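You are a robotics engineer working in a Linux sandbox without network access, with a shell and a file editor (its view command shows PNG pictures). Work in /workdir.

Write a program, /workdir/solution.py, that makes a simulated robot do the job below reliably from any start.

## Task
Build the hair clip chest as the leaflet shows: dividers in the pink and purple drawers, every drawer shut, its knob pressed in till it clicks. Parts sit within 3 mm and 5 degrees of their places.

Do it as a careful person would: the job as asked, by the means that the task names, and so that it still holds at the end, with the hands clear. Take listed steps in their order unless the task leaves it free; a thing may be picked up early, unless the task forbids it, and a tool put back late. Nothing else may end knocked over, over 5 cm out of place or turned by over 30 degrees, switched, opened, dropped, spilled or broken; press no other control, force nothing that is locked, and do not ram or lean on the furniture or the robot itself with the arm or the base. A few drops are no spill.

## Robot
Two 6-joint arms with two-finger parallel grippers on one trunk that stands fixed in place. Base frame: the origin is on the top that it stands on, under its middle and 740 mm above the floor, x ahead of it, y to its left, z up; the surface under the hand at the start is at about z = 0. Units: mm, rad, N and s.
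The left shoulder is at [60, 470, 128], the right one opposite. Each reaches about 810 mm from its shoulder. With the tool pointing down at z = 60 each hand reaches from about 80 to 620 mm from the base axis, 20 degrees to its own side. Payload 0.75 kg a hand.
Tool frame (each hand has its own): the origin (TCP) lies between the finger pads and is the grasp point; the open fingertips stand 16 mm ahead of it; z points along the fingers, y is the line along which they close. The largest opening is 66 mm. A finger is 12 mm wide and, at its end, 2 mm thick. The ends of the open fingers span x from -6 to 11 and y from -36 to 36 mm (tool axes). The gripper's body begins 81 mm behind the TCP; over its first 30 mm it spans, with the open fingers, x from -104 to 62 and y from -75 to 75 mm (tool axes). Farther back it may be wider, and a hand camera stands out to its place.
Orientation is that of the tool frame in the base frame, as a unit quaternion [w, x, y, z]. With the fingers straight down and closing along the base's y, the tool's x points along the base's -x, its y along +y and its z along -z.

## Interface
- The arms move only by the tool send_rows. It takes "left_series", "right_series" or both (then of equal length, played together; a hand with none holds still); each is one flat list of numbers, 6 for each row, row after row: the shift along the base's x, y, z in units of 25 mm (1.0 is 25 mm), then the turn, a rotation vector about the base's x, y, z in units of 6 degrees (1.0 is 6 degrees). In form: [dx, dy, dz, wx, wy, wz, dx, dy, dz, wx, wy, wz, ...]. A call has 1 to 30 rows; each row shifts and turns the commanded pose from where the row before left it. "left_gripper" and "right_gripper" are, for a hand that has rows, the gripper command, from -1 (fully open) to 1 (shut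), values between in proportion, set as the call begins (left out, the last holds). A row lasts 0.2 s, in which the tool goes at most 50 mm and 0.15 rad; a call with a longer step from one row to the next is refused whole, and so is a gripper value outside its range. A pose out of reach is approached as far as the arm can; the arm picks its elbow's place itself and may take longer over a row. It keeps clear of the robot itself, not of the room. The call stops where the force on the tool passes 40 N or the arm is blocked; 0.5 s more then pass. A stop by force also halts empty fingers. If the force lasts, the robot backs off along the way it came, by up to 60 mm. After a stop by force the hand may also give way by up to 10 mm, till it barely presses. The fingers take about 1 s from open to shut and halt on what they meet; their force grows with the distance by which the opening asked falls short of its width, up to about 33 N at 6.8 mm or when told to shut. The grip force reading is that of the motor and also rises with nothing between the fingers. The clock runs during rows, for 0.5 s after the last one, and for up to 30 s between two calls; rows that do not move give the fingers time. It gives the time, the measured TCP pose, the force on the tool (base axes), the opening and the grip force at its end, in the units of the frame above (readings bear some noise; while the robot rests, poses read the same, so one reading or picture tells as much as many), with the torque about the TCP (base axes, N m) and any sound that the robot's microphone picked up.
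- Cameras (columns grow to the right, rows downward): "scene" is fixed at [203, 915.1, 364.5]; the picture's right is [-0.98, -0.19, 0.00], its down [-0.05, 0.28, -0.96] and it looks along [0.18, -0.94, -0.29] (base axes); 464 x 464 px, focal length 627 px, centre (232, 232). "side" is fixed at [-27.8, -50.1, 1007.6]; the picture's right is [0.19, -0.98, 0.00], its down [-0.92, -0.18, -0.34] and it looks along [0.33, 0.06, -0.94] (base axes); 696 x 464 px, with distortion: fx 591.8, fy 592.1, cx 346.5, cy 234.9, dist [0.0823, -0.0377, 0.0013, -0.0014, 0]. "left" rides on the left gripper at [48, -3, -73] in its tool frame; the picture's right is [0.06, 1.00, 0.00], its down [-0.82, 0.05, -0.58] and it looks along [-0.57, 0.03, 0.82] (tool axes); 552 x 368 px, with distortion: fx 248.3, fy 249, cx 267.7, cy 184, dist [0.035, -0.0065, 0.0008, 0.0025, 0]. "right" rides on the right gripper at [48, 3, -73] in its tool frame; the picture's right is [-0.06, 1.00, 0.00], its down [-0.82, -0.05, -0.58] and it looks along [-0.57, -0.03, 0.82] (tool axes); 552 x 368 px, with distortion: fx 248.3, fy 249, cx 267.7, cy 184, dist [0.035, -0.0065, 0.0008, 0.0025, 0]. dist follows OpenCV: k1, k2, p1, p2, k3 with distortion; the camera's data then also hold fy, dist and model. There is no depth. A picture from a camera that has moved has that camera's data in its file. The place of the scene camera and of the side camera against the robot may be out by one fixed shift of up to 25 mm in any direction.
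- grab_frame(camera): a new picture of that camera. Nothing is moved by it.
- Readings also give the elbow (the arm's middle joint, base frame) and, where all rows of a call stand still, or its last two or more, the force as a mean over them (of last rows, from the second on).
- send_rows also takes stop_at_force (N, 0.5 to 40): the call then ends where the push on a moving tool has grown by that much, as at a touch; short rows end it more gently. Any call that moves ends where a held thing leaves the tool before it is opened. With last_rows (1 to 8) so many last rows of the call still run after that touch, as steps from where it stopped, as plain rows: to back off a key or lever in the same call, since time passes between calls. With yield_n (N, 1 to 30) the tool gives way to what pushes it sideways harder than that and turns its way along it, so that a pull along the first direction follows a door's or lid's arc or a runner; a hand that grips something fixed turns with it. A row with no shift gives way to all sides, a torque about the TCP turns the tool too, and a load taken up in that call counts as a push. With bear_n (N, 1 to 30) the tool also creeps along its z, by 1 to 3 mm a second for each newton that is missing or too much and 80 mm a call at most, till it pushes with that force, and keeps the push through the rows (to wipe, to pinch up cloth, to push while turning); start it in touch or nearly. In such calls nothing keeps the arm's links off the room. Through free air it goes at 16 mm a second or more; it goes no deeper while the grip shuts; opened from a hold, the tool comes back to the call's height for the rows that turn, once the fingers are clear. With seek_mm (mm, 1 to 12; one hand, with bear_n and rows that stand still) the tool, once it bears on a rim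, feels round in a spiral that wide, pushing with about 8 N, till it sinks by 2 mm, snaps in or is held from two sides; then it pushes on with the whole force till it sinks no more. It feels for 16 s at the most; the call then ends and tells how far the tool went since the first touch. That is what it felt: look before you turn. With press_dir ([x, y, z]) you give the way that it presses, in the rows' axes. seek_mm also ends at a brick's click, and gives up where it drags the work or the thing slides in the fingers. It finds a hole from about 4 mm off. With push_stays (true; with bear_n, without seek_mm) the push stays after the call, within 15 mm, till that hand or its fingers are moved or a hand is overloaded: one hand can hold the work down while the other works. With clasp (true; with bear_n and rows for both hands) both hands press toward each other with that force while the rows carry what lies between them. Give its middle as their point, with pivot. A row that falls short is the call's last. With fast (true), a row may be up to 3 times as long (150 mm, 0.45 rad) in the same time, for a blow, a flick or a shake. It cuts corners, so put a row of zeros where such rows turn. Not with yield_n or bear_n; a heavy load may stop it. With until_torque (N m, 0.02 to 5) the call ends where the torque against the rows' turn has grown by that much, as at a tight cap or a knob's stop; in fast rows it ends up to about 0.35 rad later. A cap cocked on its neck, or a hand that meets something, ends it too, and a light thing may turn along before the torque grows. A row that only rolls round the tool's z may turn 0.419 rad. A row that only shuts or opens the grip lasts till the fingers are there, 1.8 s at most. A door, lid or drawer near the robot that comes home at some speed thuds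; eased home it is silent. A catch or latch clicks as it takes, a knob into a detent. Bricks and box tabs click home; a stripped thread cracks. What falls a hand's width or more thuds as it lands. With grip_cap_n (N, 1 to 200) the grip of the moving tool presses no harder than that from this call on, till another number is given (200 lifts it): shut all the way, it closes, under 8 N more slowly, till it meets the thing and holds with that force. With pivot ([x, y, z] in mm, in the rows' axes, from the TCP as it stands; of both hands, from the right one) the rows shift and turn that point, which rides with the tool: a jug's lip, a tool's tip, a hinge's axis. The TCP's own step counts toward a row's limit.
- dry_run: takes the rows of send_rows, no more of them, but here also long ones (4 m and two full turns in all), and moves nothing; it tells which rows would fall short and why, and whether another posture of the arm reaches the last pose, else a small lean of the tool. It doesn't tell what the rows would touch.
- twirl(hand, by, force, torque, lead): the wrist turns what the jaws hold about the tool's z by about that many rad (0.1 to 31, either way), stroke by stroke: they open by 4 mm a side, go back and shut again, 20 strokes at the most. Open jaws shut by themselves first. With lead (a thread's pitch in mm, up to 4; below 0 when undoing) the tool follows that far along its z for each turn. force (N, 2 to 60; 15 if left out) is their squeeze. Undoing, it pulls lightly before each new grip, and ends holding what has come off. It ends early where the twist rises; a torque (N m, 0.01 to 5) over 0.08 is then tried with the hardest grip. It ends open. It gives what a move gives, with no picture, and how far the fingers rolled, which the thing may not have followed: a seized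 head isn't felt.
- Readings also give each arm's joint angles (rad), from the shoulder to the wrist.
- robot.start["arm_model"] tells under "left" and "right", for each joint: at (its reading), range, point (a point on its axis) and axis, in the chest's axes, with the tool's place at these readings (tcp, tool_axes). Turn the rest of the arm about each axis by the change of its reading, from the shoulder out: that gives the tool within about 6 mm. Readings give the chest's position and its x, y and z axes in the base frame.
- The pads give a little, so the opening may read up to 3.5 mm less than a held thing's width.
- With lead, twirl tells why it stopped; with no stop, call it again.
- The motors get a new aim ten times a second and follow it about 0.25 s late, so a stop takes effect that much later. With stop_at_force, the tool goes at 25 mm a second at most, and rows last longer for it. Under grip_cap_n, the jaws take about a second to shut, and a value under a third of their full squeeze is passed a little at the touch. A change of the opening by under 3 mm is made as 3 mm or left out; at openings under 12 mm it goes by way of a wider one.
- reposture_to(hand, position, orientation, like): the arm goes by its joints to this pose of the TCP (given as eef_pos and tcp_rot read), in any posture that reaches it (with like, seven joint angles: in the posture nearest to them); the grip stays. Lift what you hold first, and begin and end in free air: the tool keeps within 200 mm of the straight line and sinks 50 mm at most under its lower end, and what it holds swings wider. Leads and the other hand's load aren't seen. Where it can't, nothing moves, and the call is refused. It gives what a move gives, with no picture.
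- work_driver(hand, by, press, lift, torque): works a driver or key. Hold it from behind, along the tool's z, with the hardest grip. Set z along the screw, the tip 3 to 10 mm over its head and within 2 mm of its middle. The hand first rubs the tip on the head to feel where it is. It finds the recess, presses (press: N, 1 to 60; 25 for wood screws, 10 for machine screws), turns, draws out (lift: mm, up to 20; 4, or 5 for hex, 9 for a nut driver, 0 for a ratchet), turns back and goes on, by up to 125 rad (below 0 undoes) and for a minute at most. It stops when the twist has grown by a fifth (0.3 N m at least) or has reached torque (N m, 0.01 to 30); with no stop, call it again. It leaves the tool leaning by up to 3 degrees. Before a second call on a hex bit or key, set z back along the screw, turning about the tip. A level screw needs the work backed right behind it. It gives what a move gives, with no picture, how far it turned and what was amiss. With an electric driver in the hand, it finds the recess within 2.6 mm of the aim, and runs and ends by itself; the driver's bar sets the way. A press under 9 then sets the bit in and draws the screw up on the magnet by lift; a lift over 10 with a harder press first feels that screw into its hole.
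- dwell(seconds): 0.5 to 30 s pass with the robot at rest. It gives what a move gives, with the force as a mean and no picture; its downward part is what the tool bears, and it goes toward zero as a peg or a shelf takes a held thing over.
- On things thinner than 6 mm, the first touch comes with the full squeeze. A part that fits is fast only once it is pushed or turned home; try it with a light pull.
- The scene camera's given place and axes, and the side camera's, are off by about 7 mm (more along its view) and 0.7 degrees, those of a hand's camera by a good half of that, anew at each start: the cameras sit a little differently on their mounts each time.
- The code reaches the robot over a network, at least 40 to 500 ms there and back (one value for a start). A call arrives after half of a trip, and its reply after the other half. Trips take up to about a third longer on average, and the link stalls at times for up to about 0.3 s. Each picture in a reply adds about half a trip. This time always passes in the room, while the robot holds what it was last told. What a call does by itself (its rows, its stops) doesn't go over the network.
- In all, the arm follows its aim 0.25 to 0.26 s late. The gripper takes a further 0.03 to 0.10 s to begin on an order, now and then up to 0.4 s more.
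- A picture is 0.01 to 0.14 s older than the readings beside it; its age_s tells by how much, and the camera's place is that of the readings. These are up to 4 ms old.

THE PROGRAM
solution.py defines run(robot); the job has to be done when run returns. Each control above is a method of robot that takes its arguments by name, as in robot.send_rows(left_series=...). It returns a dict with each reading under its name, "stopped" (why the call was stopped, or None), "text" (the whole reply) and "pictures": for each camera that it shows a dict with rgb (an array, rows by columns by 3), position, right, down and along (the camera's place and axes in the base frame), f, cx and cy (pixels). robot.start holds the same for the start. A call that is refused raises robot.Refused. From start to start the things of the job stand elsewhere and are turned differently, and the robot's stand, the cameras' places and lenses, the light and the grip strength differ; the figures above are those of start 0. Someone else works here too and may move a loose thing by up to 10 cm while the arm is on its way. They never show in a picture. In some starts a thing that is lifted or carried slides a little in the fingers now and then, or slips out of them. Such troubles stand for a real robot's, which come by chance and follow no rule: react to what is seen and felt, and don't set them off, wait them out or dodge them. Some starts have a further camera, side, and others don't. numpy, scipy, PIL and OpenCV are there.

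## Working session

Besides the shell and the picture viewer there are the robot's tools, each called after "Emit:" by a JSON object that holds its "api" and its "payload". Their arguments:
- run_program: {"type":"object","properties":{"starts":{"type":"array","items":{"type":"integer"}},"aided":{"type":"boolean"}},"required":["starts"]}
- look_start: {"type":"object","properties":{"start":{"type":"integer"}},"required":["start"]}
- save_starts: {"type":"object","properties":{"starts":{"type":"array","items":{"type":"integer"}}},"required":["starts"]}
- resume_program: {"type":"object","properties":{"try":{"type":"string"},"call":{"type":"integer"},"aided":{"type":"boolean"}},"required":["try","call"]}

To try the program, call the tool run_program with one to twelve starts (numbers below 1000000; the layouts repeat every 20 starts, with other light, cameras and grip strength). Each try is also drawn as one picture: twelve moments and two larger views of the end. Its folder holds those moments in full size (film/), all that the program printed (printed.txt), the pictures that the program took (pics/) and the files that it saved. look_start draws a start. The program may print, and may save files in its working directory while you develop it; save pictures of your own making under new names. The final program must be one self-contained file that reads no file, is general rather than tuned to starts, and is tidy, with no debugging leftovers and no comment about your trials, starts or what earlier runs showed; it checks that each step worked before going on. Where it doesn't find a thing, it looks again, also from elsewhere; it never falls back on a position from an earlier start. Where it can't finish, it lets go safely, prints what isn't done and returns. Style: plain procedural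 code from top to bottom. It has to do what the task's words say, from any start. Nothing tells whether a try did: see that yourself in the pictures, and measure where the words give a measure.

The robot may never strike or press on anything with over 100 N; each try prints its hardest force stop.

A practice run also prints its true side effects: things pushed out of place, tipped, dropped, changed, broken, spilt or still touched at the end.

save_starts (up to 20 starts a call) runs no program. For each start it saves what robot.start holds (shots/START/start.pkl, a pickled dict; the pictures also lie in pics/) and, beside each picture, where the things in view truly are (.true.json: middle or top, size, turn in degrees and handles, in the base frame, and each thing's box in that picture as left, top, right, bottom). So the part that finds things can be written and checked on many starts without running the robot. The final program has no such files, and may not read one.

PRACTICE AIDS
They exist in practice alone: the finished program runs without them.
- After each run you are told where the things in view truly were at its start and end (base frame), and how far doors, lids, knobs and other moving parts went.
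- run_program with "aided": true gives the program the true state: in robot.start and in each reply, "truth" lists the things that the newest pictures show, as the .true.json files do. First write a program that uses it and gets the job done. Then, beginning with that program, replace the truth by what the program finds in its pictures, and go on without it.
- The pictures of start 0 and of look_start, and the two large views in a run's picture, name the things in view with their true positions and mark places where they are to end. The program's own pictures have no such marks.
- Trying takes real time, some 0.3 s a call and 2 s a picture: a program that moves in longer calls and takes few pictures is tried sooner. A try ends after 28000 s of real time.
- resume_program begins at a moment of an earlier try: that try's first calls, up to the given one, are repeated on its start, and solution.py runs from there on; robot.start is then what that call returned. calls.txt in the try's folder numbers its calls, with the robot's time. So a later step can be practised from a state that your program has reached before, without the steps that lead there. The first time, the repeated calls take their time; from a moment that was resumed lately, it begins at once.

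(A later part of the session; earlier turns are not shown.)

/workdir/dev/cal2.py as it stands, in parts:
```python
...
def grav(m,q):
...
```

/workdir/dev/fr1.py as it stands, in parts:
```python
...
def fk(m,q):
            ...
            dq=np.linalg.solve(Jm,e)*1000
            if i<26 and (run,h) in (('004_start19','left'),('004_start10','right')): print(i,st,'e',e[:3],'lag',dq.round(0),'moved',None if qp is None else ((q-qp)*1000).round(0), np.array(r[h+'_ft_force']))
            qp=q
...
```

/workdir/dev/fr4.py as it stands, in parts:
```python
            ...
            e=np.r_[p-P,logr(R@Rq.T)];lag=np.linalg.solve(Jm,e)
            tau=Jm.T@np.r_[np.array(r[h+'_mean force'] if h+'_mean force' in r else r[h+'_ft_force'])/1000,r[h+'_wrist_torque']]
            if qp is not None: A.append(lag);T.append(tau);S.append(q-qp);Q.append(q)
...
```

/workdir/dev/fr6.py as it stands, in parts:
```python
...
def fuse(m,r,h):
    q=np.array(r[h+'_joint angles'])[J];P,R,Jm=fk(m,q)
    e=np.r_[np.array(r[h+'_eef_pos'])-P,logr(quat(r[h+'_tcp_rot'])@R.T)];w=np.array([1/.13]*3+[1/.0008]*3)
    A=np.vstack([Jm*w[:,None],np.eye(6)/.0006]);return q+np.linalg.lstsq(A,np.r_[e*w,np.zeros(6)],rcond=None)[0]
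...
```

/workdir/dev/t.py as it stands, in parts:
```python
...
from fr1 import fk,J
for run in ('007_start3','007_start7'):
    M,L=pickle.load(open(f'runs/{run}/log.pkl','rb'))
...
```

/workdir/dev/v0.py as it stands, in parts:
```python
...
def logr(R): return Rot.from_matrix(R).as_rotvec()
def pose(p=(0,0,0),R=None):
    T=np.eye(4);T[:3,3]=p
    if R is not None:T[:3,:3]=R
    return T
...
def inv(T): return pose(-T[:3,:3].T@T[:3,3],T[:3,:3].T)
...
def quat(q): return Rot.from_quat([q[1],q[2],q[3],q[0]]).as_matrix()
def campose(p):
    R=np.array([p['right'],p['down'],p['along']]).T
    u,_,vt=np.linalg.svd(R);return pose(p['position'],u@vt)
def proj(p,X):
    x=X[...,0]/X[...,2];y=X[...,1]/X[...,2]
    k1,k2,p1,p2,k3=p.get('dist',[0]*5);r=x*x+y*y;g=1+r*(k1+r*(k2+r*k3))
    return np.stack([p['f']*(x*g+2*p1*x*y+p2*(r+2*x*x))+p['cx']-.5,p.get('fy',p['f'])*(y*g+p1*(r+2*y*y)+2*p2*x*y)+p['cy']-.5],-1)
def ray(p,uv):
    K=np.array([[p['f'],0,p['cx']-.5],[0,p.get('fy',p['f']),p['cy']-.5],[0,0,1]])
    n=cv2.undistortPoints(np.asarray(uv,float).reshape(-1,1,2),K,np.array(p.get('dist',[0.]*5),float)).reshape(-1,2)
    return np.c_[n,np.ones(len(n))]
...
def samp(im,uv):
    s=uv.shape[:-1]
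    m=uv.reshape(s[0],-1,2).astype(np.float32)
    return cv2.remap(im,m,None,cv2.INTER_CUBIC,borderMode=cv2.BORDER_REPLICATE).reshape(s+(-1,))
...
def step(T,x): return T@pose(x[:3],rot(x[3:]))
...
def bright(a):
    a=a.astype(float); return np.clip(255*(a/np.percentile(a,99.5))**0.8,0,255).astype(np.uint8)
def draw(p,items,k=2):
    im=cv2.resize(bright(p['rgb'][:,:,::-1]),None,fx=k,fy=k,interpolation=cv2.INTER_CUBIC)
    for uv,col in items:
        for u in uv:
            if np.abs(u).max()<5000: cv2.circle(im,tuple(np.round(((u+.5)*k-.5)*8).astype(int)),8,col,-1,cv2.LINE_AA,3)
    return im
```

```bash
cd /workdir; ls runs/006_start18 runs/006_start18/pics | head -30; ls runs/002_start19/pics | head -50; cat dev/rect1.py; cat dev/plot.py; cat dev/fit1.py
```

```text
runs/006_start18:
calls.txt
film
film.png
log.pkl
pics
printed.txt
solution.py

runs/006_start18/pics:
000_left.json
000_left.png
000_right.json
000_right.png
000_scene.json
000_scene.png
000_side.json
000_side.png
005_left.json
005_left.png
007_left.json
007_left.png
010_left.json
010_left.png
012_left.json
012_left.png
015_left.json
015_left.png
017_left.json
017_left.png
000_left.json
000_left.png
000_right.json
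000_right.png
000_scene.json
000_scene.png
000_side.json
000_side.png
002_left.json
002_left.png
004_left.json
004_left.png
007_left.json
007_left.png
009_left.json
009_left.png
011_left.json
011_left.png
014_left.json
014_left.png
016_left.json
016_left.png
018_left.json
018_left.png
021_left.json
021_left.png
023_left.json
023_left.png
026_left.json
026_left.png
028_left.json
028_left.png
031_right.json
031_right.png
033_right.json
033_right.png
035_right.json
035_right.png
038_right.json
038_right.png
040_right.json
040_right.png
043_right.json
043_right.png
from v0 import *
def rect(items,B,o,u,v,nu,nv,res=.1,nrm=None,flt=None,maxd=150):
    U,V=np.meshgrid(np.arange(nu)*res,np.arange(nv)*res);P=np.array(o,float)+U[...,None]*np.array(u)+V[...,None]*np.array(v)
    acc=0;n=0
    for pic,T in items:
        eye=inv(T)[:3,3];c=P[nv//2,nu//2];cs=P[[0,0,-1,-1,nv//2],[0,-1,0,-1,nu//2]]
        dd=eye-c
        if np.linalg.norm(dd)>maxd or dd@nrm/np.linalg.norm(dd)<.4 or hidden(B,eye,c[None]+np.array(nrm)*.3).any(): continue
        if flt and not flt(pic,T): continue
        uv=proj(pic,app(T,P));q=proj(pic,app(T,cs))
        if (q<0).any() or (q[:,0]>550).any() or (q[:,1]>366).any() or fmask(pic)[q[:,1].astype(int),q[:,0].astype(int)].any(): continue
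        a=samp(pic['rgb'].astype(np.float32).mean(2,keepdims=True),uv)[...,0];acc=acc+a/np.median(a);n+=1
    if n==0: return np.zeros((nv,nu,3),np.uint8)
    a=acc/n;a=np.clip((a-a.min())/(a.max()-a.min())*255,0,255).astype(np.uint8);a=cv2.cvtColor(a,cv2.COLOR_GRAY2BGR)
    au=np.argmax(np.abs(u));av=np.argmax(np.abs(v))
    for i in range(nu):
        x=P[0,i,au]
        if abs(x-round(x))<res/2.01: cv2.line(a,(i,0),(i,12 if round(x)%5==0 else 5),(0,0,255)); 
        if abs(x-round(x))<res/2.01 and round(x)%5==0: cv2.putText(a,str(round(x)),(i-8,24),0,.4,(0,0,255))
    for i in range(nv):
        x=P[i,0,av]
        if abs(x-round(x))<res/2.01: cv2.line(a,(0,i),(12 if round(x)%5==0 else 5,i),(0,0,255)); 
        if abs(x-round(x))<res/2.01 and round(x)%5==0: cv2.putText(a,str(round(x)),(14,i+4),0,.4,(0,0,255))
    cv2.putText(a,'n=%d'%n,(nu-50,nv-5),0,.4,(0,255,0))
    return a
if __name__=='__main__':
    D=dict(D0,H=39.2,back=5.2,floor=4.3,dfront=6)
    it=pickle.load(open('dev/fit2d.pkl','rb'));B=boxes('drawer',D)
    def notgreen(pic,T):
        uv=proj(pic,app(T,[[26.5,0,34],[-26.5,0,34],[0,0,3]]));c=samp(pic['rgb'],uv[:,None])[:,0].astype(float).sum(0);return c[1]<c[2]*.9
    r1=[rect(it,B,(-23,-13,36),(0,1,0),(0,0,-1),300,360,nrm=(1,0,0),flt=notgreen),rect(it,B,(23,-13,36),(0,1,0),(0,0,-1),300,360,nrm=(-1,0,0),flt=notgreen),
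        rect(it,B,(-15,-47,36),(1,0,0),(0,0,-1),300,360,nrm=(0,-1,0),maxd=200),rect(it,B,(-15,-41,36),(1,0,0),(0,0,-1),300,360,nrm=(0,1,0),maxd=200),
        rect(it,B,(-30,20,28),(1,0,0),(0,-1,0),300,360,nrm=(0,0,1),flt=notgreen),rect(it,B,(0,20,26),(1,0,0),(0,-1,0),300,360,nrm=(0,0,1),flt=notgreen)]
    it=pickle.load(open('dev/fit2t.pkl','rb'));B=boxes('tier',D)
    r2=[rect(it,B,(x,y,z),(1,0,0),(0,-1,0),300,360,nrm=(0,0,1),maxd=170) for x,y,z in((-79,55,45),(49,55,45),(-79,-19,45),(49,-19,45),(49,-19,44),(49,-19,39.2))]
    cv2.imwrite('v/a.png',np.vstack([np.hstack(r1),np.hstack(r2)]))
import numpy as np,cv2
COL=[(200,0,0),(0,0,220),(0,150,0),(200,0,200),(0,160,200),(100,100,100),(0,0,0)]
def panel(series,w=900,h=200,title='',dots=True,x=None,lines=True):
    im=np.full((h,w,3),255,np.uint8)
    lo=min(np.nanmin(s) for s in series);hi=max(np.nanmax(s) for s in series)
    if hi-lo<1e-9: hi=lo+1
    Y=lambda v:int(h-12-(v-lo)/(hi-lo)*(h-28))
    if lo<0<hi: cv2.line(im,(0,Y(0)),(w,Y(0)),(200,200,200))
    for k,s in enumerate(series):
        xs=np.arange(len(s)) if x is None else np.asarray(x[k] if isinstance(x,list) else x)
        xa=np.concatenate(x) if isinstance(x,list) else xs
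        X=40+(xs-xa.min())/max(1e-9,xa.max()-xa.min())*(w-50)
        pts=[(int(a),Y(v)) for a,v in zip(X,s) if np.isfinite(v)]
        if lines: cv2.polylines(im,[np.array(pts,np.int32)],False,COL[k%7],1,cv2.LINE_AA)
        if dots:
            for p in pts: cv2.circle(im,p,2,COL[k%7],-1)
    cv2.putText(im,'%.3g'%hi,(0,20),0,.4,(0,0,0));cv2.putText(im,'%.3g'%lo,(0,h-8),0,.4,(0,0,0));cv2.putText(im,title,(60,12),0,.45,(0,0,0))
    cv2.rectangle(im,(0,0),(w-1,h-1),(0,0,0))
    return im
from v0 import *
import sys
d=dict(D0); out=[]
B=boxes('base',d);E=edges(B)
ims=[]
for run in ['006_start18','006_start11','006_start5']:
    s,L=pickle.load(open(f'runs/{run}/log.pkl','rb'))
    b=[t for t in s['truth'] if 'base' in t['name']][0]
    W=pose(b['centre'][:2]+[0],Rz(b['yaw']))
    for i,(h,p,R,r,pic) in enumerate(L[:48]):
        C=campose(pic);T0=inv(C)@W
        res=[fit(pic,T,E,B,Rs=(4,3,2,1.5,1.5)) for T in search(pic,T0,E,B,40)]
        res=[a for a in res if a]
        T,(idx,m,n,w),rr=max(res,key=lambda a:(a[1][3]*(np.abs(a[2])<.5)).sum())
        Ct=W@inv(T); e=np.r_[Ct[:3,3]-C[:3,3],np.degrees(logr(Ct[:3,:3]@C[:3,:3].T))]
        if i%4==0: print(run,h,i,e,len(idx),np.mean(np.abs(rr)<.5).round(2))
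        out.append((run,i,h,T,W))
        if i%12==1: ims.append(draw(pic,[(proj(pic,app(T,E[idx,:3])),(0,0,255))])[:500,200:900])
pickle.dump(out,open('dev/fit1.pkl','wb'))
cv2.imwrite('v/a.jpg',np.vstack([np.hstack(ims[r*3:r*3+3]) for r in range(3)]))
```

```bash
cd /workdir; python3 - <<'E'
import sys; sys.path.insert(0,'dev')
from v0 import *
s,L=pickle.load(open('runs/006_start18/log.pkl','rb'))
ims=[bright(L[i][4]['rgb'][:,:,::-1]) for i in (1,13,50,56,63,66,70,73,76)]
cv2.imwrite('v/a.jpg',np.vstack([np.hstack(ims[r*3:r*3+3]) for r in range(3)]))
E
```

```text
(no output)
```

View /workdir/v/a.jpg

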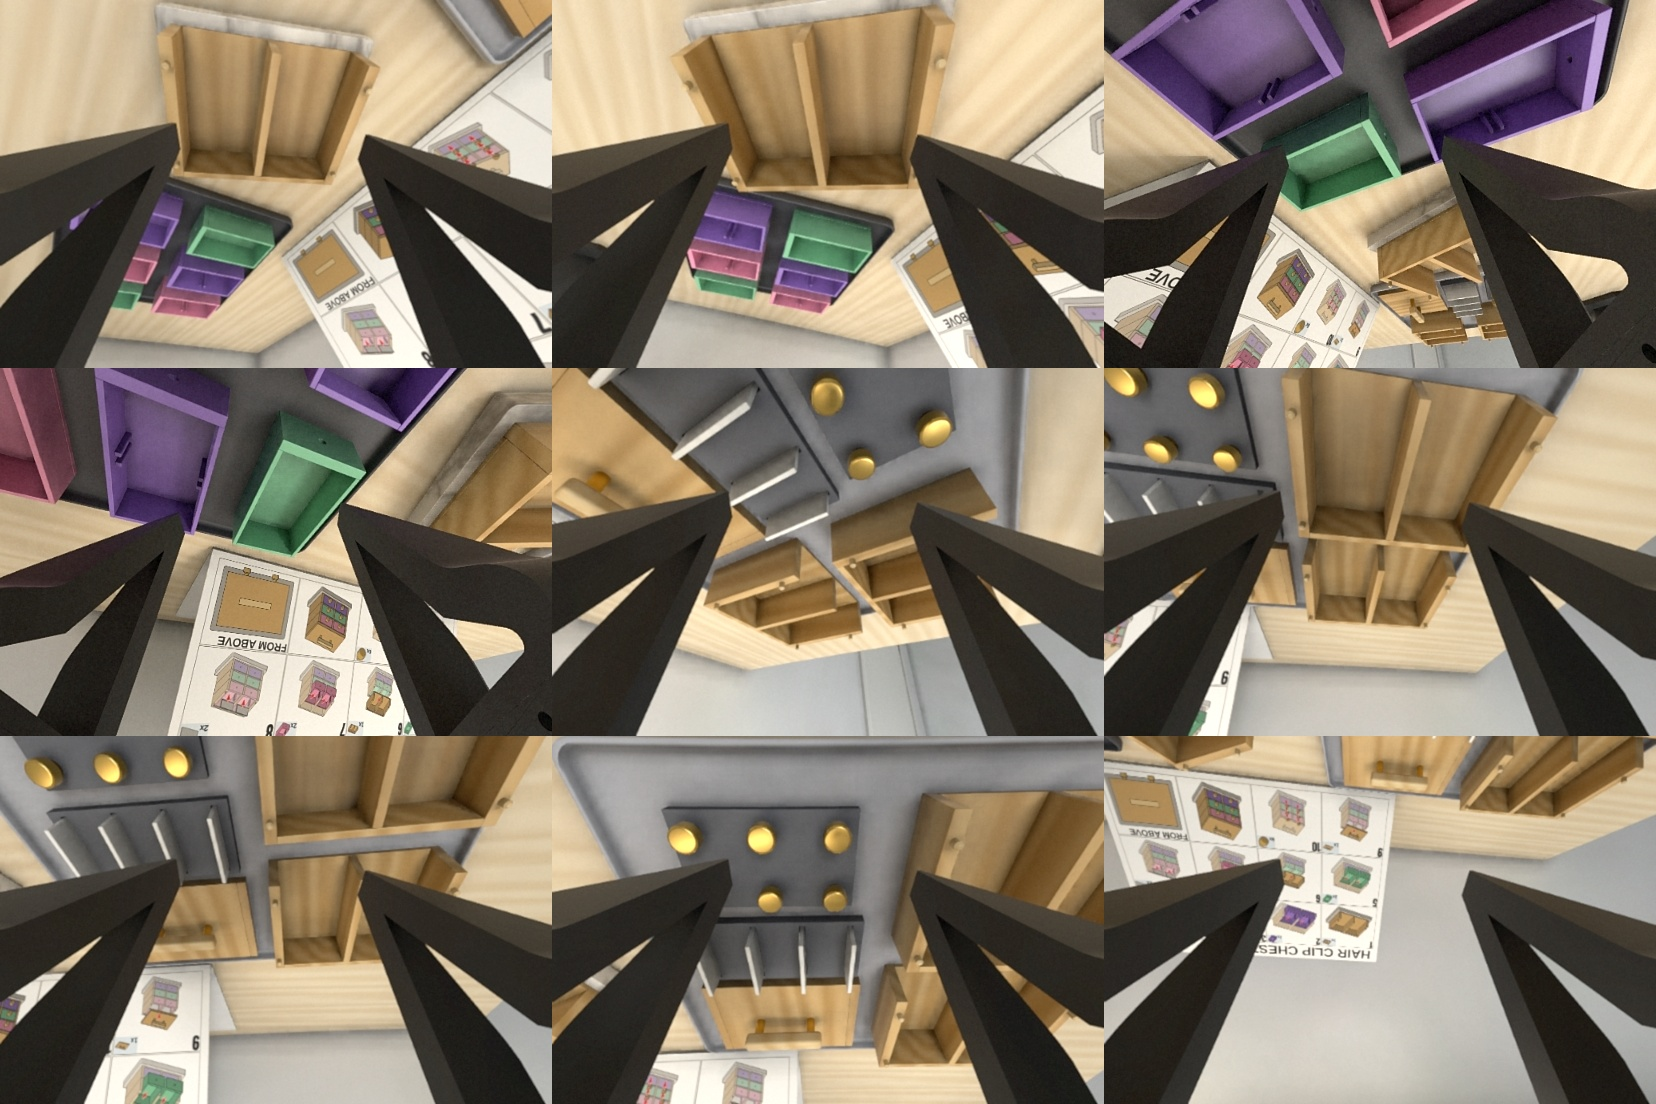

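```bash
cd /workdir; python3 - <<'E'
import sys; sys.path.insert(0,'dev')
from v0 import *
s,L=pickle.load(open('runs/006_start18/log.pkl','rb'))
for i in range(76,len(L)): print(i,L[i][0],L[i][3][L[i][0]+'_width'])
def g(a): return np.clip(255*(a/255.)**.45,0,255).astype(np.uint8)
idx=[i for i in range(76,len(L)) if L[i][0]=='left']
ims=[cv2.resize(g(L[i][4]['rgb'][:,:,::-1]),None,fx=1.5,fy=1.5,interpolation=cv2.INTER_CUBIC) for i in idx]
cv2.imwrite('v/a.jpg',np.vstack([np.hstack([ims[0],ims[2]]),np.hstack([ims[3],ims[4]])]))
E
```

```text
76 left 65.9
77 right 65.9
78 left 50.0
79 right 50.0
80 left 32.9
81 right 32.9
82 left 15.9
83 right 17.0
84 left 5.9
85 right 5.9
86 left 0.0
87 right 0.0
```

View /workdir/v/a.jpg

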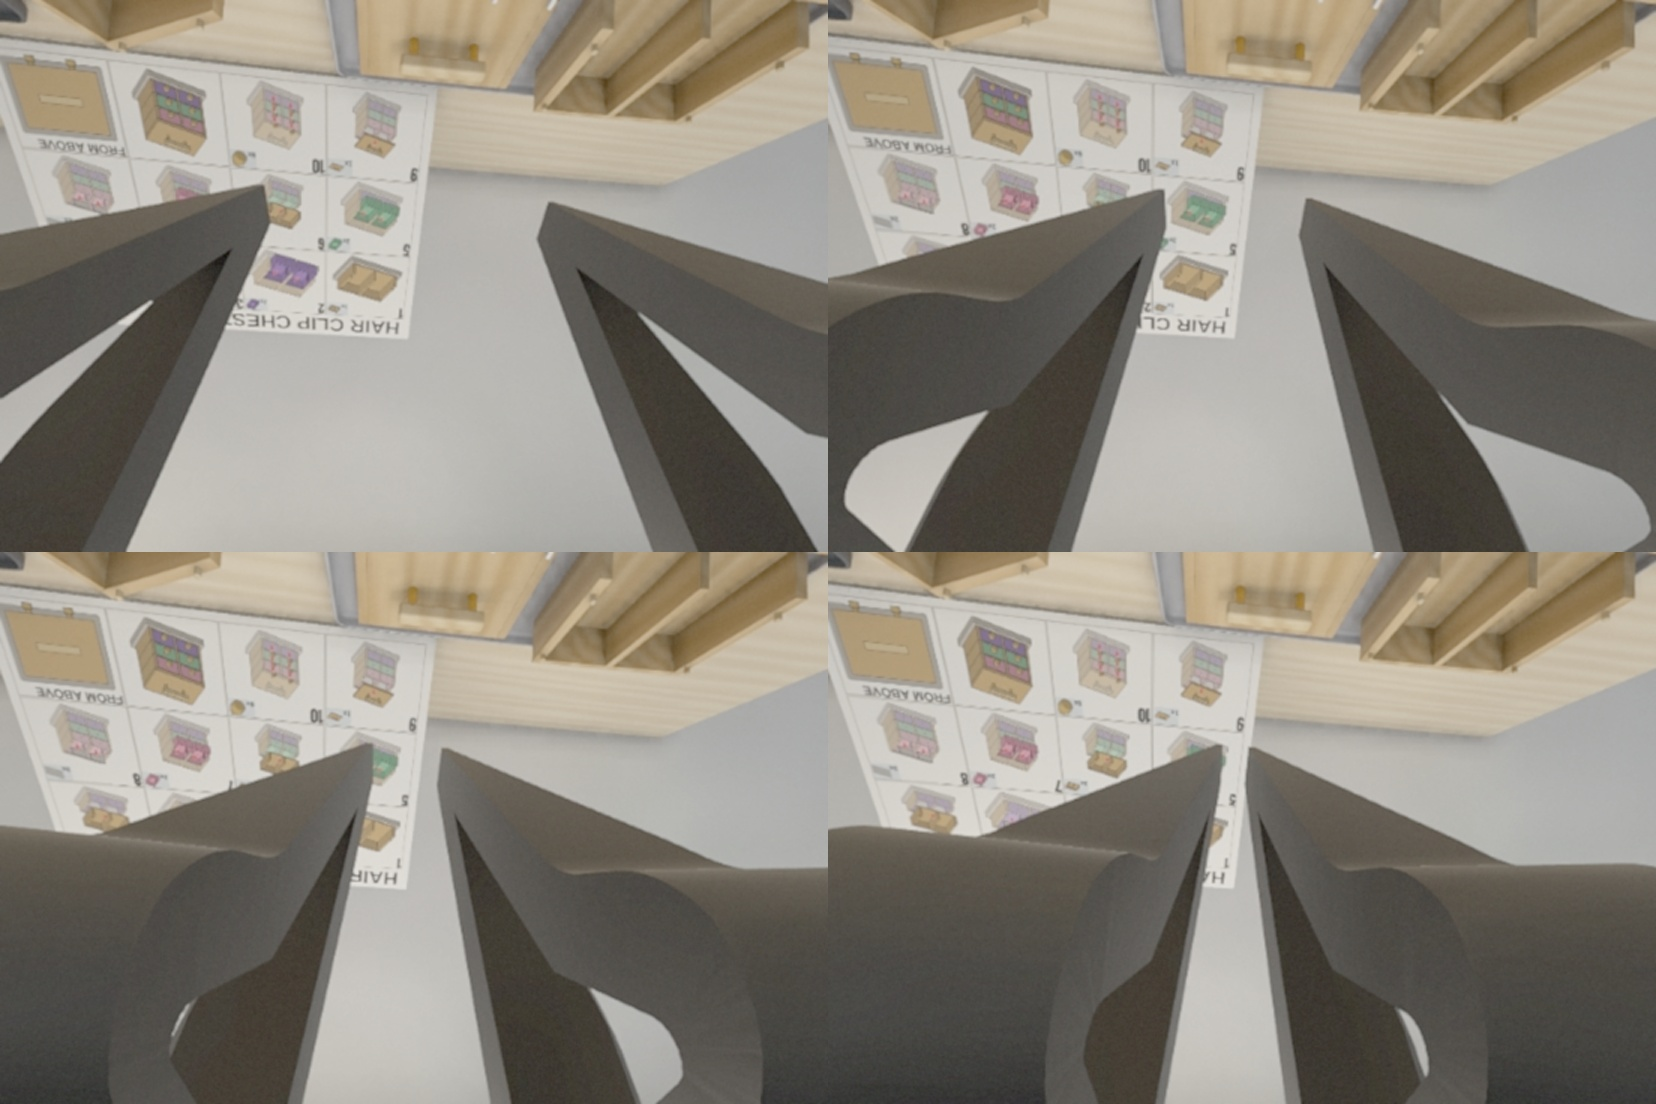

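```bash
cd /workdir; cat > dev/fing1.py <<'E'
from v0 import *
from scipy.optimize import least_squares
data=[]  # (group,hand,pic,width,Mnom)
for run in ['006_start18','006_start11','006_start5']:
    s,L=pickle.load(open(f'runs/{run}/log.pkl','rb'))
    for h,p,R,r,pic in L[76:]:
        data.append((run+h,h,pic,r[h+'_width'],inv(pose(r[h+'_eef_pos'],quat(r[h+'_tcp_rot'])))@campose(pic)))
for k in range(20):
    s=pickle.load(open(f'shots/{k}/start.pkl','rb'))
    for h in('left','right'):
        pic=s['pictures'][h];data.append((str(k)+h,h,pic,s[h+'_width'],inv(pose(s[h+'_eef_pos'],quat(s[h+'_tcp_rot'])))@campose(pic)))
if __name__=='__main__':
    for d in data[:2]+data[36:48]: print(d[0],d[3],d[4][:3,3],np.degrees(logr(d[4][:3,:3])),d[2]['f'],d[2]['cx'],d[2]['cy'])
    def tri(obs):
        A=[];b=[]
        for i,sg,uv in obs:
            g,h,pic,w,M=data[i];d=M[:3,:3]@ray(pic,[np.array(uv)/1.5])[0];o=M[:3,3]-[0,sg*w/2,0];d/=np.linalg.norm(d)
            Q=np.eye(3)-np.outer(d,d);A.append(Q);b.append(Q@o)
        return np.linalg.lstsq(np.vstack(A),np.concatenate(b),rcond=None)[0]
    print('A-',tri([(0,-1,(263,185)),(4,-1,(1163-828,190)),(6,-1,(372,744-552)),(8,-1,(1221-828,745-552))]))
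    print('A+',tri([(0,1,(549,202)),(4,1,(1307-828,198)),(6,1,(443,748-552)),(8,1,(1250-828,747-552))]))
    print('B-',tri([(0,-1,(270,222)),(4,-1,(1166-828,227)),(6,-1,(372,782-552))]))
    print('B+',tri([(0,1,(538,238)),(4,1,(1300-828,235)),(6,1,(438,786-552))]))
    print('notch-',tri([(4,-1,(1020-828,300)),(6,-1,(277,857-552)),(8,-1,(1160-828,860-552))]))
    print('notch+',tri([(4,1,(1485-828,325)),(6,1,(568,875-552)),(8,1,(1340-828,872-552))]))
E
python3 dev/fing1.py
```

```text
006_start18left 65.9 [ 47.59  -1.77 -72.71] [-28.13 -26.39  83.7 ] 248.3 267.7 184.0
006_start18right 65.9 [ 47.92   3.1  -73.55] [-26.85 -28.47  90.3 ] 248.3 267.7 184.0
0left 66.0 [ 46.84  -3.28 -73.07] [-28.1  -26.36  83.66] 248.3 267.7 184.0
0right 66.0 [ 48.08   3.12 -72.94] [-27.   -28.53  90.18] 248.3 267.7 184.0
1left 65.9 [ 46.94  -1.76 -73.35] [-28.1  -26.46  83.64] 248.3 267.7 184.0
1right 65.9 [ 47.84   2.61 -73.04] [-26.9  -28.44  90.26] 248.3 267.7 184.0
2left 66.0 [ 48.39  -2.87 -73.15] [-28.   -26.42  83.68] 248.3 267.7 184.0
2right 66.0 [ 47.52   2.75 -73.05] [-26.92 -28.54  90.3 ] 248.3 267.7 184.0
3left 65.9 [ 47.13  -2.86 -73.16] [-28.08 -26.42  83.64] 248.3 267.7 184.0
3right 65.9 [ 48.23   2.95 -73.13] [-26.82 -28.5   90.33] 248.3 267.7 184.0
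4left 66.0 [ 48.64  -3.22 -73.15] [-28.11 -26.37  83.69] 248.3 267.7 184.0
4right 66.0 [ 47.13   2.85 -73.15] [-26.87 -28.52  90.27] 248.3 267.7 184.0
5left 65.9 [ 47.04  -1.87 -73.25] [-28.   -26.48  83.65] 248.3 267.7 184.0
5right 65.9 [ 48.08   2.76 -72.94] [-26.85 -28.54  90.19] 248.3 267.7 184.0
A- [12.58  1.37 10.05]
A+ [12.99  2.07  8.71]
B- [3.16 1.68 9.72]
B+ [3.58 1.96 8.2 ]
notch- [ 22.43  -4.68 -43.67]
notch+ [ 25.12   6.27 -47.45]
```

```bash
cd /workdir; cat > dev/fing2.py <<'E'
from fing1 import *
groups=sorted(set(d[0] for d in data))
MN={h:pose(np.mean([d[4][:3,3] for d in data if d[1]==h],0),Rot.from_matrix([d[4][:3,:3] for d in data if d[1]==h]).mean().as_matrix()) for h in('left','right')}
print(MN)
# per group: triangulate/intersect using 3 lines per finger
# segments in finger frame (x, y from pad plane outward, z)
S=np.array([[[12.8,3.5,9.3],[21,20,-25]],   # upper outer
            [[12.8,1.7,9.3],[3.3,1.7,9]],   # tip
            [[3.3,1.7,9],[-8,1.7,-50]]])    # lower inner
def pts(S,w):
    P=[];D=[];K=[]
    for sg in(-1,1):
        for k,(a,b) in enumerate(S):
            for f in np.linspace(*((.03,.97),(.2,.8),(.03,.97))[k],(20,6,20)[k]):
                P.append((a+(b-a)*f+[0,w/2,0])*[1,sg,1]);D.append((b-a)/np.linalg.norm(b-a)*[1,sg,1]);K.append(sg)
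    return np.array(P),np.array(D),np.array(K)
def meas(pic,T,P,D,K,R):
    im=np.log(cv2.GaussianBlur(pic['rgb'].max(2).astype(np.float32),(0,0),.7)+60)[...,None]*100
    lin=cv2.GaussianBlur(pic['rgb'].mean(2).astype(np.float32),(0,0),.7)[...,None]
    uv=proj(pic,app(T,P));t=proj(pic,app(T,P+.3*D))-uv;t/=np.linalg.norm(t,axis=1,keepdims=True);n=np.c_[-t[:,1],t[:,0]]
    n*=-K[:,None];k=np.tile(np.repeat([-1,1,1],[20,6,20]),2);n*=-k[:,None]*-1
    ds=np.arange(-R-1,R+1.01,.5)
    pr=samp(im if R>3 else lin,uv[:,None]+n[:,None]*ds[None,:,None])[...,0];g=pr[:,2:]-pr[:,:-2];ds=ds[1:-1]
    j=g[:,1:-1].argmax(1)+1;i=np.arange(len(j));a,b,c=g[i,j-1],g[i,j],g[i,j+1]
    d=ds[j]+np.clip(.25*(a-c)/np.minimum(a-2*b+c,-1e-6),-.5,.5)
    ok=(b>6)&(uv[:,0]>3)&(uv[:,0]<548)&(uv[:,1]<364)
    return uv+n*d[:,None],n,ok
X={g:np.zeros(6) for g in groups}
use=[d for d in data if d[3]>30]
sig=np.array([3.]*3+[.005]*3)
def resid(d,S,x,m): 
    P,D,K=pts(S,d[3]);return ((proj(d[2],app(inv(step(MN[d[1]],x)),P))-m[0])*m[1]).sum(1)*m[2]
for it,R in enumerate((25,20,14,10,6,4,3,2,2,2)):
    ms=[meas(d[2],inv(step(MN[d[1]],X[d[0]])),*pts(S,d[3]),R) for d in use]
    n=18+6*len(groups);H=np.zeros((n,n));b=np.zeros(n);rs=[]
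    for d,m in zip(use,ms):
        gi=18+6*groups.index(d[0]);x=X[d[0]];r=resid(d,S,x,m);Jm=np.zeros((len(r),n))
        for k in range(18): Jm[:,k]=(resid(d,S+1e-3*np.eye(18)[k].reshape(S.shape),x,m)-r)/1e-3
        for k in range(6): Jm[:,gi+k]=(resid(d,S,x+1e-5*np.eye(6)[k],m)-r)/1e-5
        w=1/(1+(r/(R*.3))**2)/(R*.3)**2;H+=Jm.T@(Jm*w[:,None]);b+=Jm.T@(w*r);rs+=list(r[m[2]])
    H[:18,:18]+=np.eye(18)*.5
    for i,g in enumerate(groups):
        s=slice(18+6*i,24+6*i);H[s,s]+=np.diag(1/sig**2);b[s]+=X[g]/sig**2
    dx=-np.linalg.solve(H,b);S=S+dx[:18].reshape(S.shape)
    for i,g in enumerate(groups): X[g]=X[g]+dx[18+6*i:24+6*i]
    print(R,len(rs),np.median(np.abs(rs)))
print(S);A=np.array(list(X.values()));print(A.mean(0),A.std(0)*[1,1,1,57,57,57])
for g in groups[:8]: print(g,X[g]*[1,1,1,57,57,57])
pickle.dump((S,X,MN),open('dev/fing2.pkl','wb'))
ims=[draw(d[2],[(proj(d[2],app(inv(step(MN[d[1]],X[d[0]])),pts(S,d[3])[0])),(0,0,255))],1) for d in use[::7][:9]]
cv2.imwrite('v/a.jpg',np.vstack([np.hstack(ims[r*3:r*3+3]) for r in range(3)]))
E
python3 dev/fing2.py
```

```text
{'left': array([[  0.06,  -0.82,  -0.57,  47.57],
       [  1.  ,   0.05,   0.03,  -2.38],
       [ -0.  ,  -0.57,   0.82, -73.1 ],
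       [  0.  ,   0.  ,   0.  ,   1.  ]]), 'right': array([[ -0.06,  -0.82,  -0.57,  47.74],
       [  1.  ,  -0.05,  -0.03,   2.74],
       [ -0.  ,  -0.57,   0.82, -73.29],
       [  0.  ,   0.  ,   0.  ,   1.  ]])}
25 1912 14.66801403462888
20 1739 9.811848953366267
14 1429 6.047266770154251
10 1249 4.26496279239656
6 973 2.445429593324664
4 834 1.7580374851822893
3 800 1.388324160128832
2 699 0.988441836088906
2 685 0.9643931947648583
2 670 0.9350777752697443
[[[ 15.66   4.31  10.27]
  [ 21.15  18.48 -25.69]]

 [[ 12.95  -0.85   8.99]
  [  3.26  -0.62   9.94]]

 [[  3.69   1.86   8.89]
  [-11.96   1.55 -49.15]]]
[ 0.74 -0.09 -0.06  0.    0.   -0.  ] [2.74 1.94 2.95 0.07 0.1  0.15]
006_start11left [-1.57 -2.08  0.61  0.11  0.01  0.15]
006_start11right [-0.03 -0.61  4.56  0.11  0.05  0.1 ]
006_start18left [-5.22  1.13  3.17 -0.07 -0.28  0.01]
006_start18right [ 1.54 -1.64  6.49 -0.05 -0.03 -0.29]
006_start5left [-0.35 -0.45 -0.08 -0.18  0.02  0.09]
006_start5right [ 1.48 -1.58  3.76 -0.03  0.01 -0.1 ]
0left [ 0.87  0.75 -0.72 -0.05  0.02  0.04]
0right [ 3.54  3.8  -3.49  0.09  0.25  0.26]
```

View /workdir/v/a.jpg

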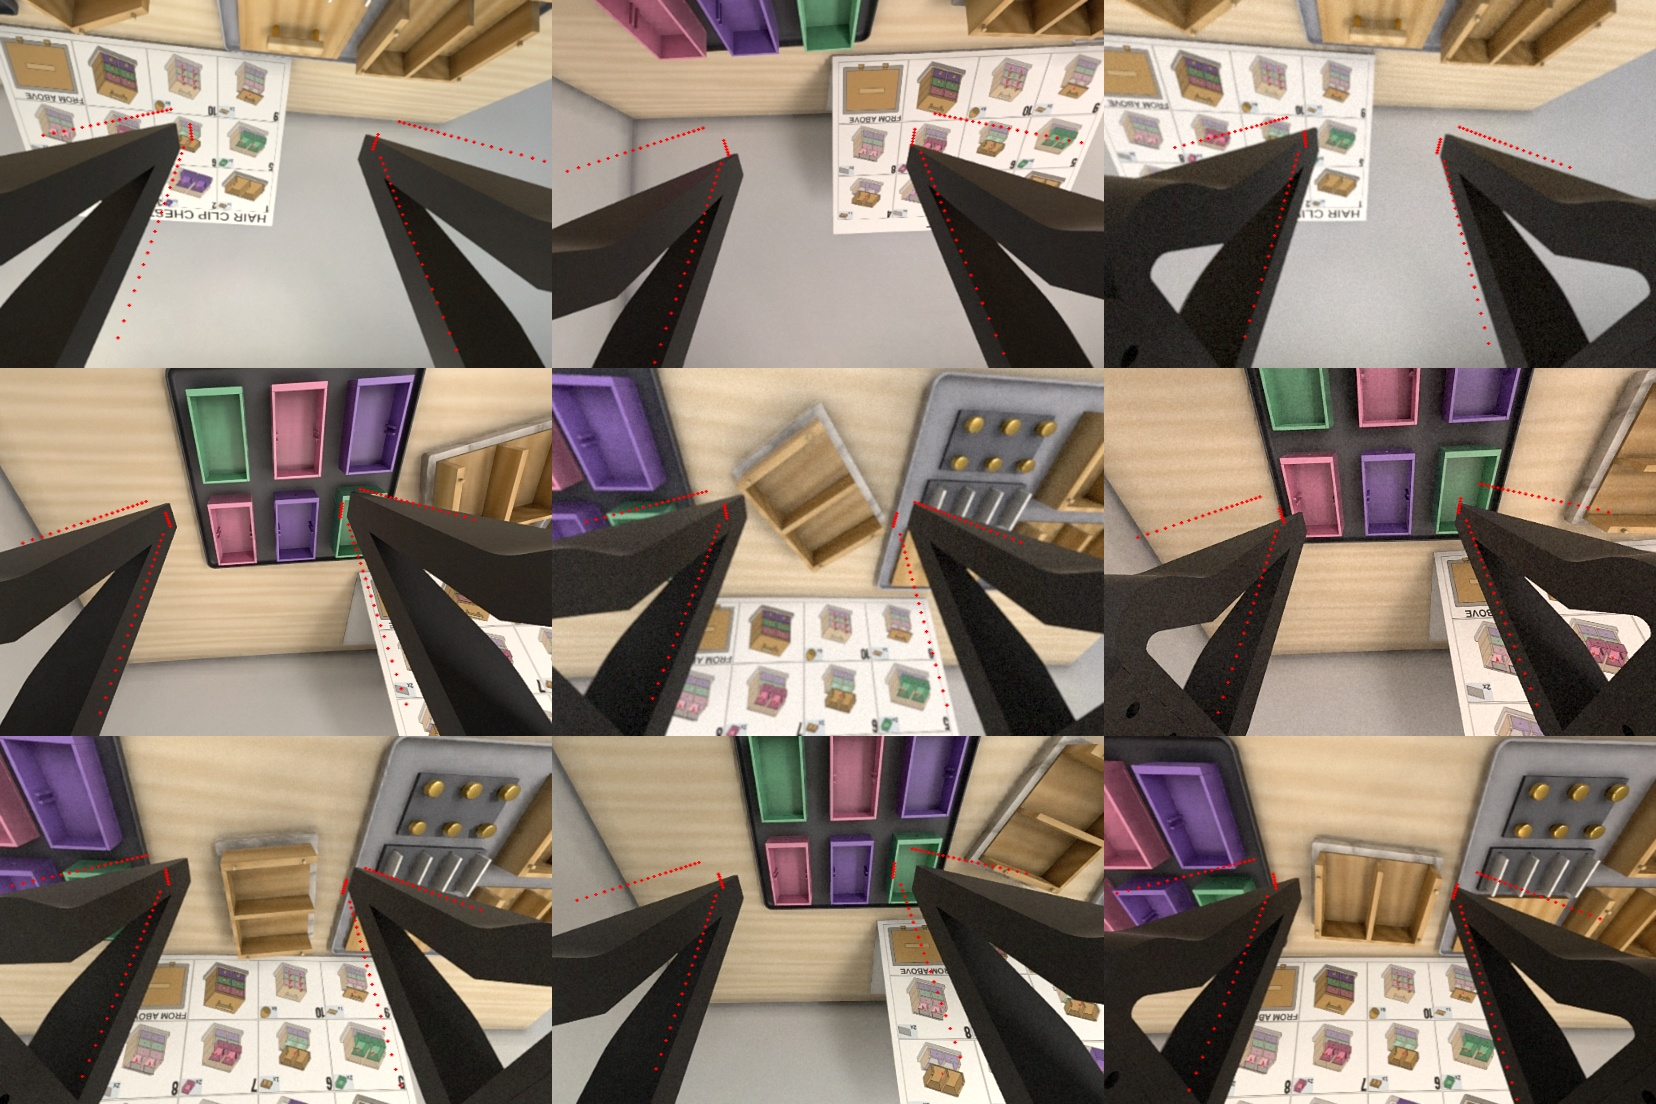

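```bash
cd /workdir; python3 - <<'E'
s=open('dev/fing2.py').read()
s=s.replace("[[[12.8,3.5,9.3],[21,20,-25]],","[[[17,14,-15],[9.5,2.5,13]],").replace("[[12.8,1.7,9.3],[3.3,1.7,9]],","[[9.5,1.2,13],[-1,1.2,13]],").replace("[[3.3,1.7,9],[-8,1.7,-50]]])","[[-1,1.2,13],[-8,1.2,-40]]])")
s=s.replace("n*=-K[:,None];k=np.tile(np.repeat([-1,1,1],[20,6,20]),2);n*=-k[:,None]*-1","n*=K[:,None]")
s=s.replace("for it,R in enumerate((25,20,14,10,6,4,3,2,2,2)):","""def coarse(d,S):
    P,D,K=pts(S,d[3]);pic=d[2];im=np.log(cv2.GaussianBlur(pic['rgb'].max(2).astype(np.float32),(0,0),2)+30)[...,None]
    T=inv(MN[d[1]]);uv=proj(pic,app(T,P));t=proj(pic,app(T,P+.3*D))-uv;t/=np.linalg.norm(t,axis=1,keepdims=True);n=np.c_[-t[:,1],t[:,0]]*K[:,None]
    G=np.stack(np.meshgrid(*[np.arange(-9,9.1,1.)]*3),-1).reshape(-1,3)
    uv=proj(pic,app(T,P)[None]-G[:,None]);sc=np.minimum(samp(im,uv+3*n)-samp(im,uv-3*n),.5)[...,0].mean(1)
    return np.r_[G[sc.argmax()],0,0,0]
for it,R in enumerate((10,8,6,10,8,6,4,3,2,2,2)):
    if it in(0,3):
        for d in use:
            if d[3]>60: X[d[0]]=coarse(d,S)""")
open('dev/fing2.py','w').write(s)
E
python3 dev/fing2.py
```

```text
{'left': array([[  0.06,  -0.82,  -0.57,  47.57],
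       [  1.  ,   0.05,   0.03,  -2.38],
       [ -0.  ,  -0.57,   0.82, -73.1 ],
       [  0.  ,   0.  ,   0.  ,   1.  ]]), 'right': array([[ -0.06,  -0.82,  -0.57,  47.74],
       [  1.  ,  -0.05,  -0.03,   2.74],
       [ -0.  ,  -0.57,   0.82, -73.29],
       [  0.  ,   0.  ,   0.  ,   1.  ]])}
10 5076 1.397953934967521
8 5040 0.36030474305153004
6 5002 0.1573906913399881
10 5068 0.7558873370289908
8 5031 0.1844689100980754
6 5003 0.14677350223064337
4 4968 0.13042195886373326
3 4859 0.21296617388725853
2 4843 0.08761763572691118
2 4846 0.08297192305326695
2 4846 0.08199670165777684
[[[ 14.35  14.8  -15.34]
  [  8.57   2.83  12.91]]

 [[  9.48   0.14  14.64]
  [ -1.    -0.16  13.97]]

 [[ -1.9    0.11  13.19]
  [-20.26   5.19 -37.49]]]
[-0.6 -0.  -0.  -0.  -0.   0. ] [2.05 2.14 5.39 0.19 0.24 0.22]
006_start11left [ 1.83 -2.41  2.31 -0.3   0.26 -0.09]
006_start11right [-1.11 -4.9  -1.37 -0.03 -0.17 -0.17]
006_start18left [-1.47  0.76  7.24 -0.1   0.07 -0.25]
006_start18right [ 3.7  -0.69 -7.44 -0.19 -0.16  0.08]
006_start5left [-3.98  1.73 -2.7  -0.29 -0.02  0.4 ]
006_start5right [-1.19 -2.01  4.47  0.08 -0.16  0.19]
0left [-0.57 -1.52  1.54  0.08  0.3   0.19]
0right [-1.09 -0.75 -0.47 -0.05 -0.19  0.31]
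```

View /workdir/v/a.jpg

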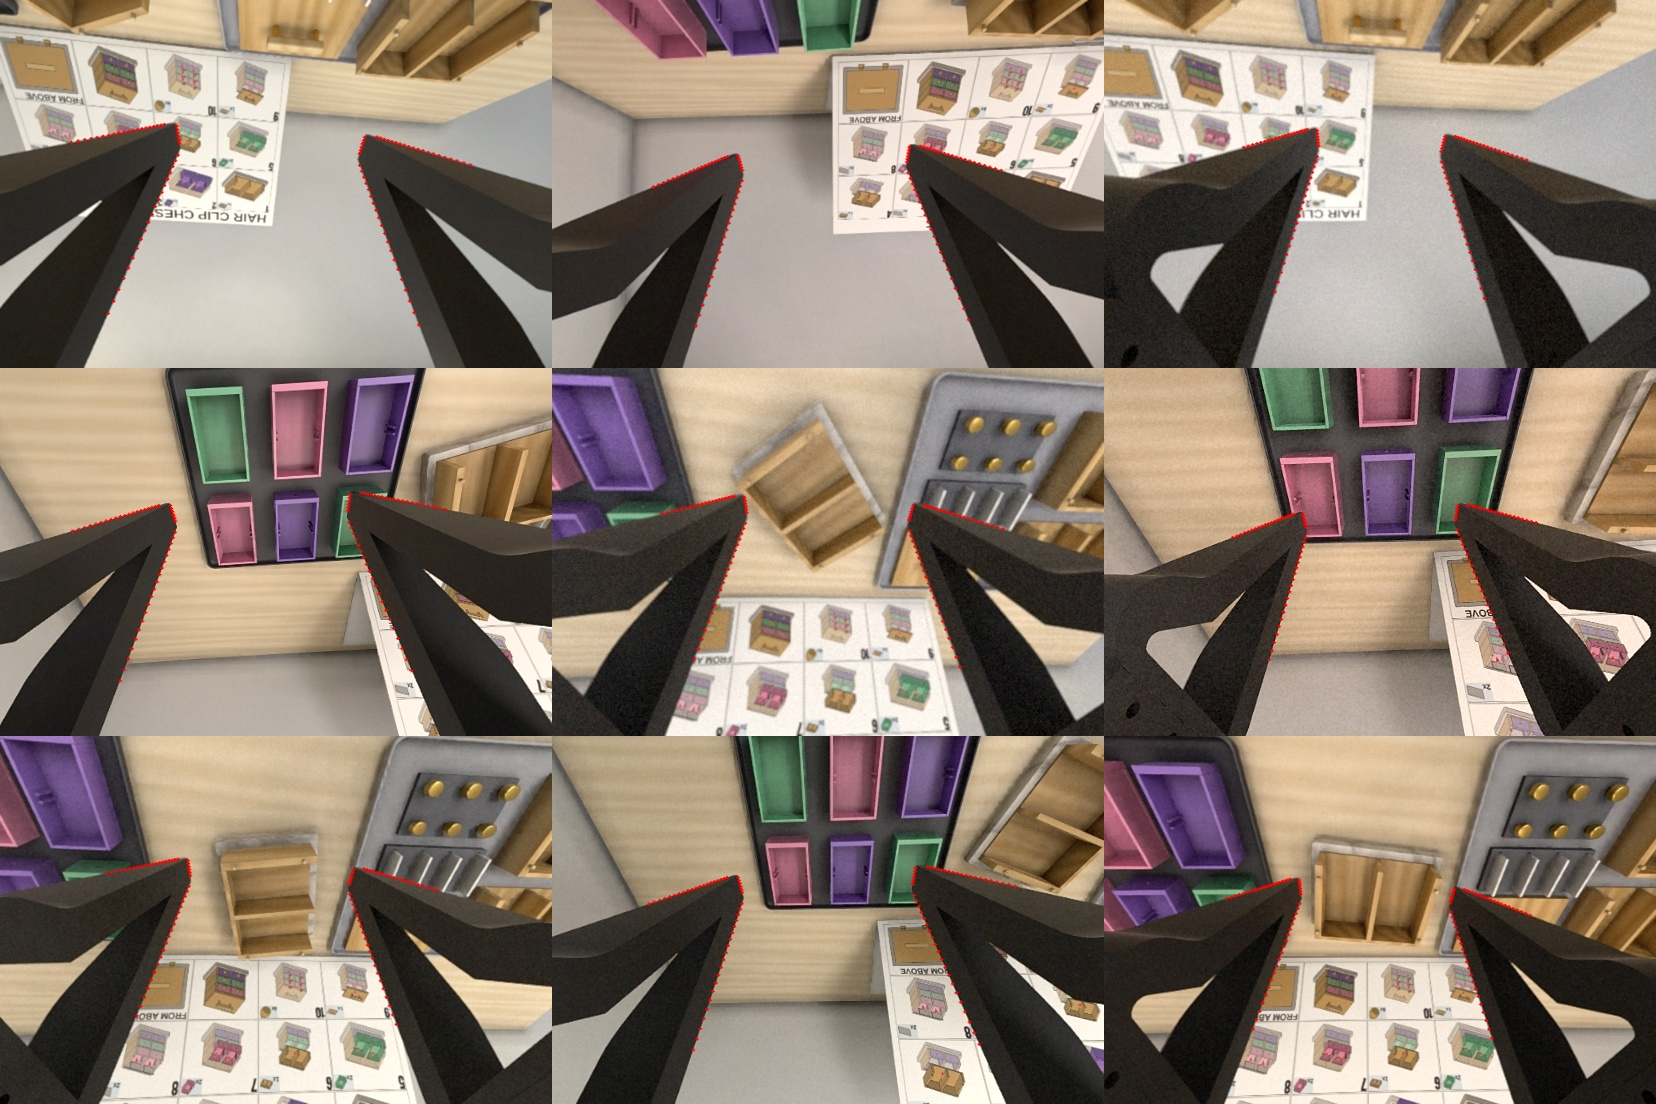

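```bash
cd /workdir; cat > dev/k1.py <<'E'
import sys; sys.argv=sys.argv[:1]
from v0 import *
from fr1 import fk,J
src=open('dev/fr6.py').read();exec(src[:src.index('G=[[]')])
for run in ['007_start3','007_start7']:
    M,L=pickle.load(open(f'runs/{run}/log.pkl','rb'))
    for h in('left','right'):
        A=[];B=[];G=[];bad=[]
        for Q,r,hold in L:
            q=fuse(M[h],r,h);P,R,Jm=fk(M[h],q)
            tau=Jm[:3].T@np.array(r[h+'_ft_force'])/1000+Jm[3:].T@np.array(r[h+'_wrist_torque'])
            A.append(Q[h]-q);B.append(tau);bad.append(bool(r['stopped']));G.append(grav(M[h],q))
        ok=~np.array(bad).reshape(-1,5).any(1)
        A=np.array(A).reshape(-1,5,6)[ok];B=np.array(B).reshape(-1,5,6)[ok];G=np.array(G)[::5][ok]
        dA=A[:,2]-A[:,3];dB=B[:,2]-B[:,3]
        print(run,h,'K',np.median(dB/dA,0),'hw',np.median(dA,0)*500,'tau hw',np.median(dB,0)/2,'tau c',np.median(B[:,2]+B[:,3],0)/2)
        for j in range(1,5): print('   j',j,'hw vs |g|',np.polyfit(np.abs(G[:,j]),dA[:,j]*500,1),'g range',G[:,j].min().round(2),G[:,j].max().round(2),end=';')
        print()
print([k for k in r.keys()]);print(r['text'])
E
python3 dev/k1.py; cat runs/007_start3/calls.txt | head -5
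```

```text
007_start3 left K [-23.25 -52.02 -28.84   7.86  -8.2   -1.66] hw [ 4.48 13.31 14.93 -7.93  2.24 10.96] tau hw [-0.07 -0.65 -0.46 -0.13 -0.07 -0.02] tau c [0.   0.16 0.11 0.   0.01 0.  ]
   j 1 hw vs |g| [1.98 3.64] g range 1.95 6.98;   j 2 hw vs |g| [1.92 6.12] g range 3.55 3.91;   j 3 hw vs |g| [-16.35  -6.06] g range -0.06 0.46;   j 4 hw vs |g| [4.49 1.23] g range -0.03 0.32;
007_start3 right K [-10.02 -49.36 -62.52  -6.42 -18.38  -1.75] hw [ 7.65 17.57 10.86  0.41  2.52  5.16] tau hw [-0.08 -0.76 -0.75 -0.12 -0.17 -0.02] tau c [-0.03  0.19  0.11  0.03 -0.03 -0.  ]
   j 1 hw vs |g| [2.61 3.14] g range 2.71 8.14;   j 2 hw vs |g| [  6.5  -12.12] g range 3.35 3.88;   j 3 hw vs |g| [42.17 -2.02] g range -0.16 0.44;   j 4 hw vs |g| [-5.69  1.99] g range -0.15 0.33;
007_start7 left K [-12.04 -68.51 -40.08  10.33 -16.69  -1.29] hw [ 4.24 10.08 14.47 -7.51  4.41  9.84] tau hw [-0.11 -0.62 -0.59 -0.13 -0.15 -0.02] tau c [ 0.02  0.16  0.08  0.02 -0.05  0.  ]
   j 1 hw vs |g| [ 2.36 -0.4 ] g range 1.79 6.8;   j 2 hw vs |g| [-0.84 16.91] g range 3.47 3.86;   j 3 hw vs |g| [-7.62 -6.36] g range -0.07 0.46;   j 4 hw vs |g| [8.82 5.15] g range -0.02 0.36;
007_start7 right K [-13.25 -40.93 -73.52  -1.17 -18.65   0.77] hw [ 7.75 18.88  7.88 -0.26  5.84  4.81] tau hw [-0.11 -0.82 -0.7  -0.07 -0.12 -0.01] tau c [ 0.03  0.23  0.1   0.01 -0.04  0.  ]
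   j 1 hw vs |g| [2.28 5.89] g range 2.45 7.95;   j 2 hw vs |g| [  9.19 -23.74] g range 3.31 3.87;   j 3 hw vs |g| [43.89 -1.83] g range -0.17 0.46;   j 4 hw vs |g| [2.87 3.82] g range -0.16 0.34;
['stopped', 'text', 't', 'left_eef_pos', 'left_tcp_rot', 'left_ft_force', 'left_mean force', 'left_wrist_torque', 'left_width', 'left_grasp_force', 'left_joint angles', 'left_elbow', 'right_eef_pos', 'right_tcp_rot', 'right_ft_force', 'right_mean force', 'right_wrist_torque', 'right_width', 'right_grasp_force', 'right_joint angles', 'right_elbow', "left joints allow a turn about the tool's z of", "right joints allow a turn about the tool's z of", 'chest position', 'chest axes', 'hardest press of base, trunk or arm so far', 'stops so far', 'pictures']
t: 224.4
left_eef_pos: [184.2, 186.7, 114.1]
left_tcp_rot: [0.089, 0.246, 0.964, -0.047]
left_ft_force: [0.2, -1.2, -1.1]
left_mean force: [0.06, -0.79, -1.92]
left_wrist_torque: [0.11, 0.12, 0.02]
left_width: 66.1
left_grasp_force: 0.1
left_joint angles: [1.218, -0.194, 0.0, 2.192, -0.112, 0.969, 0.773]
left_elbow: [59.7, 470.0, 434.0]
right_eef_pos: [269.6, -154.6, 124.9]
right_tcp_rot: [0.165, -0.208, 0.964, 0.031]
right_ft_force: [0.3, 0.6, -2.4]
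right_mean force: [-0.43, 0.55, -2.84]
right_wrist_torque: [0.01, 0.1, -0.03]
right_width: 66.1
right_grasp_force: 0.0
right_joint angles: [1.098, -0.033, 0.0, 2.004, -0.271, 0.929, 0.808]
right_elbow: [83.1, -426.1, 430.1]
left joints allow a turn about the tool's z of: [3.84, -2.269]
right joints allow a turn about the tool's z of: [2.269, -3.84]
chest position: [-0.0, -0.1, 128.0]
chest axes: [[1.0, 0.0, 0.0], [0.0, 1.0, 0.0], [0.0, 0.0, 1.0]]
hardest press of base, trunk or arm so far: 61 N
stops so far: 2
1 2.4 s reposture_to
2 3.7 s reposture_to
3 7.7 s send_rows
4 9.0 s send_rows
5 10.4 s send_rows
```

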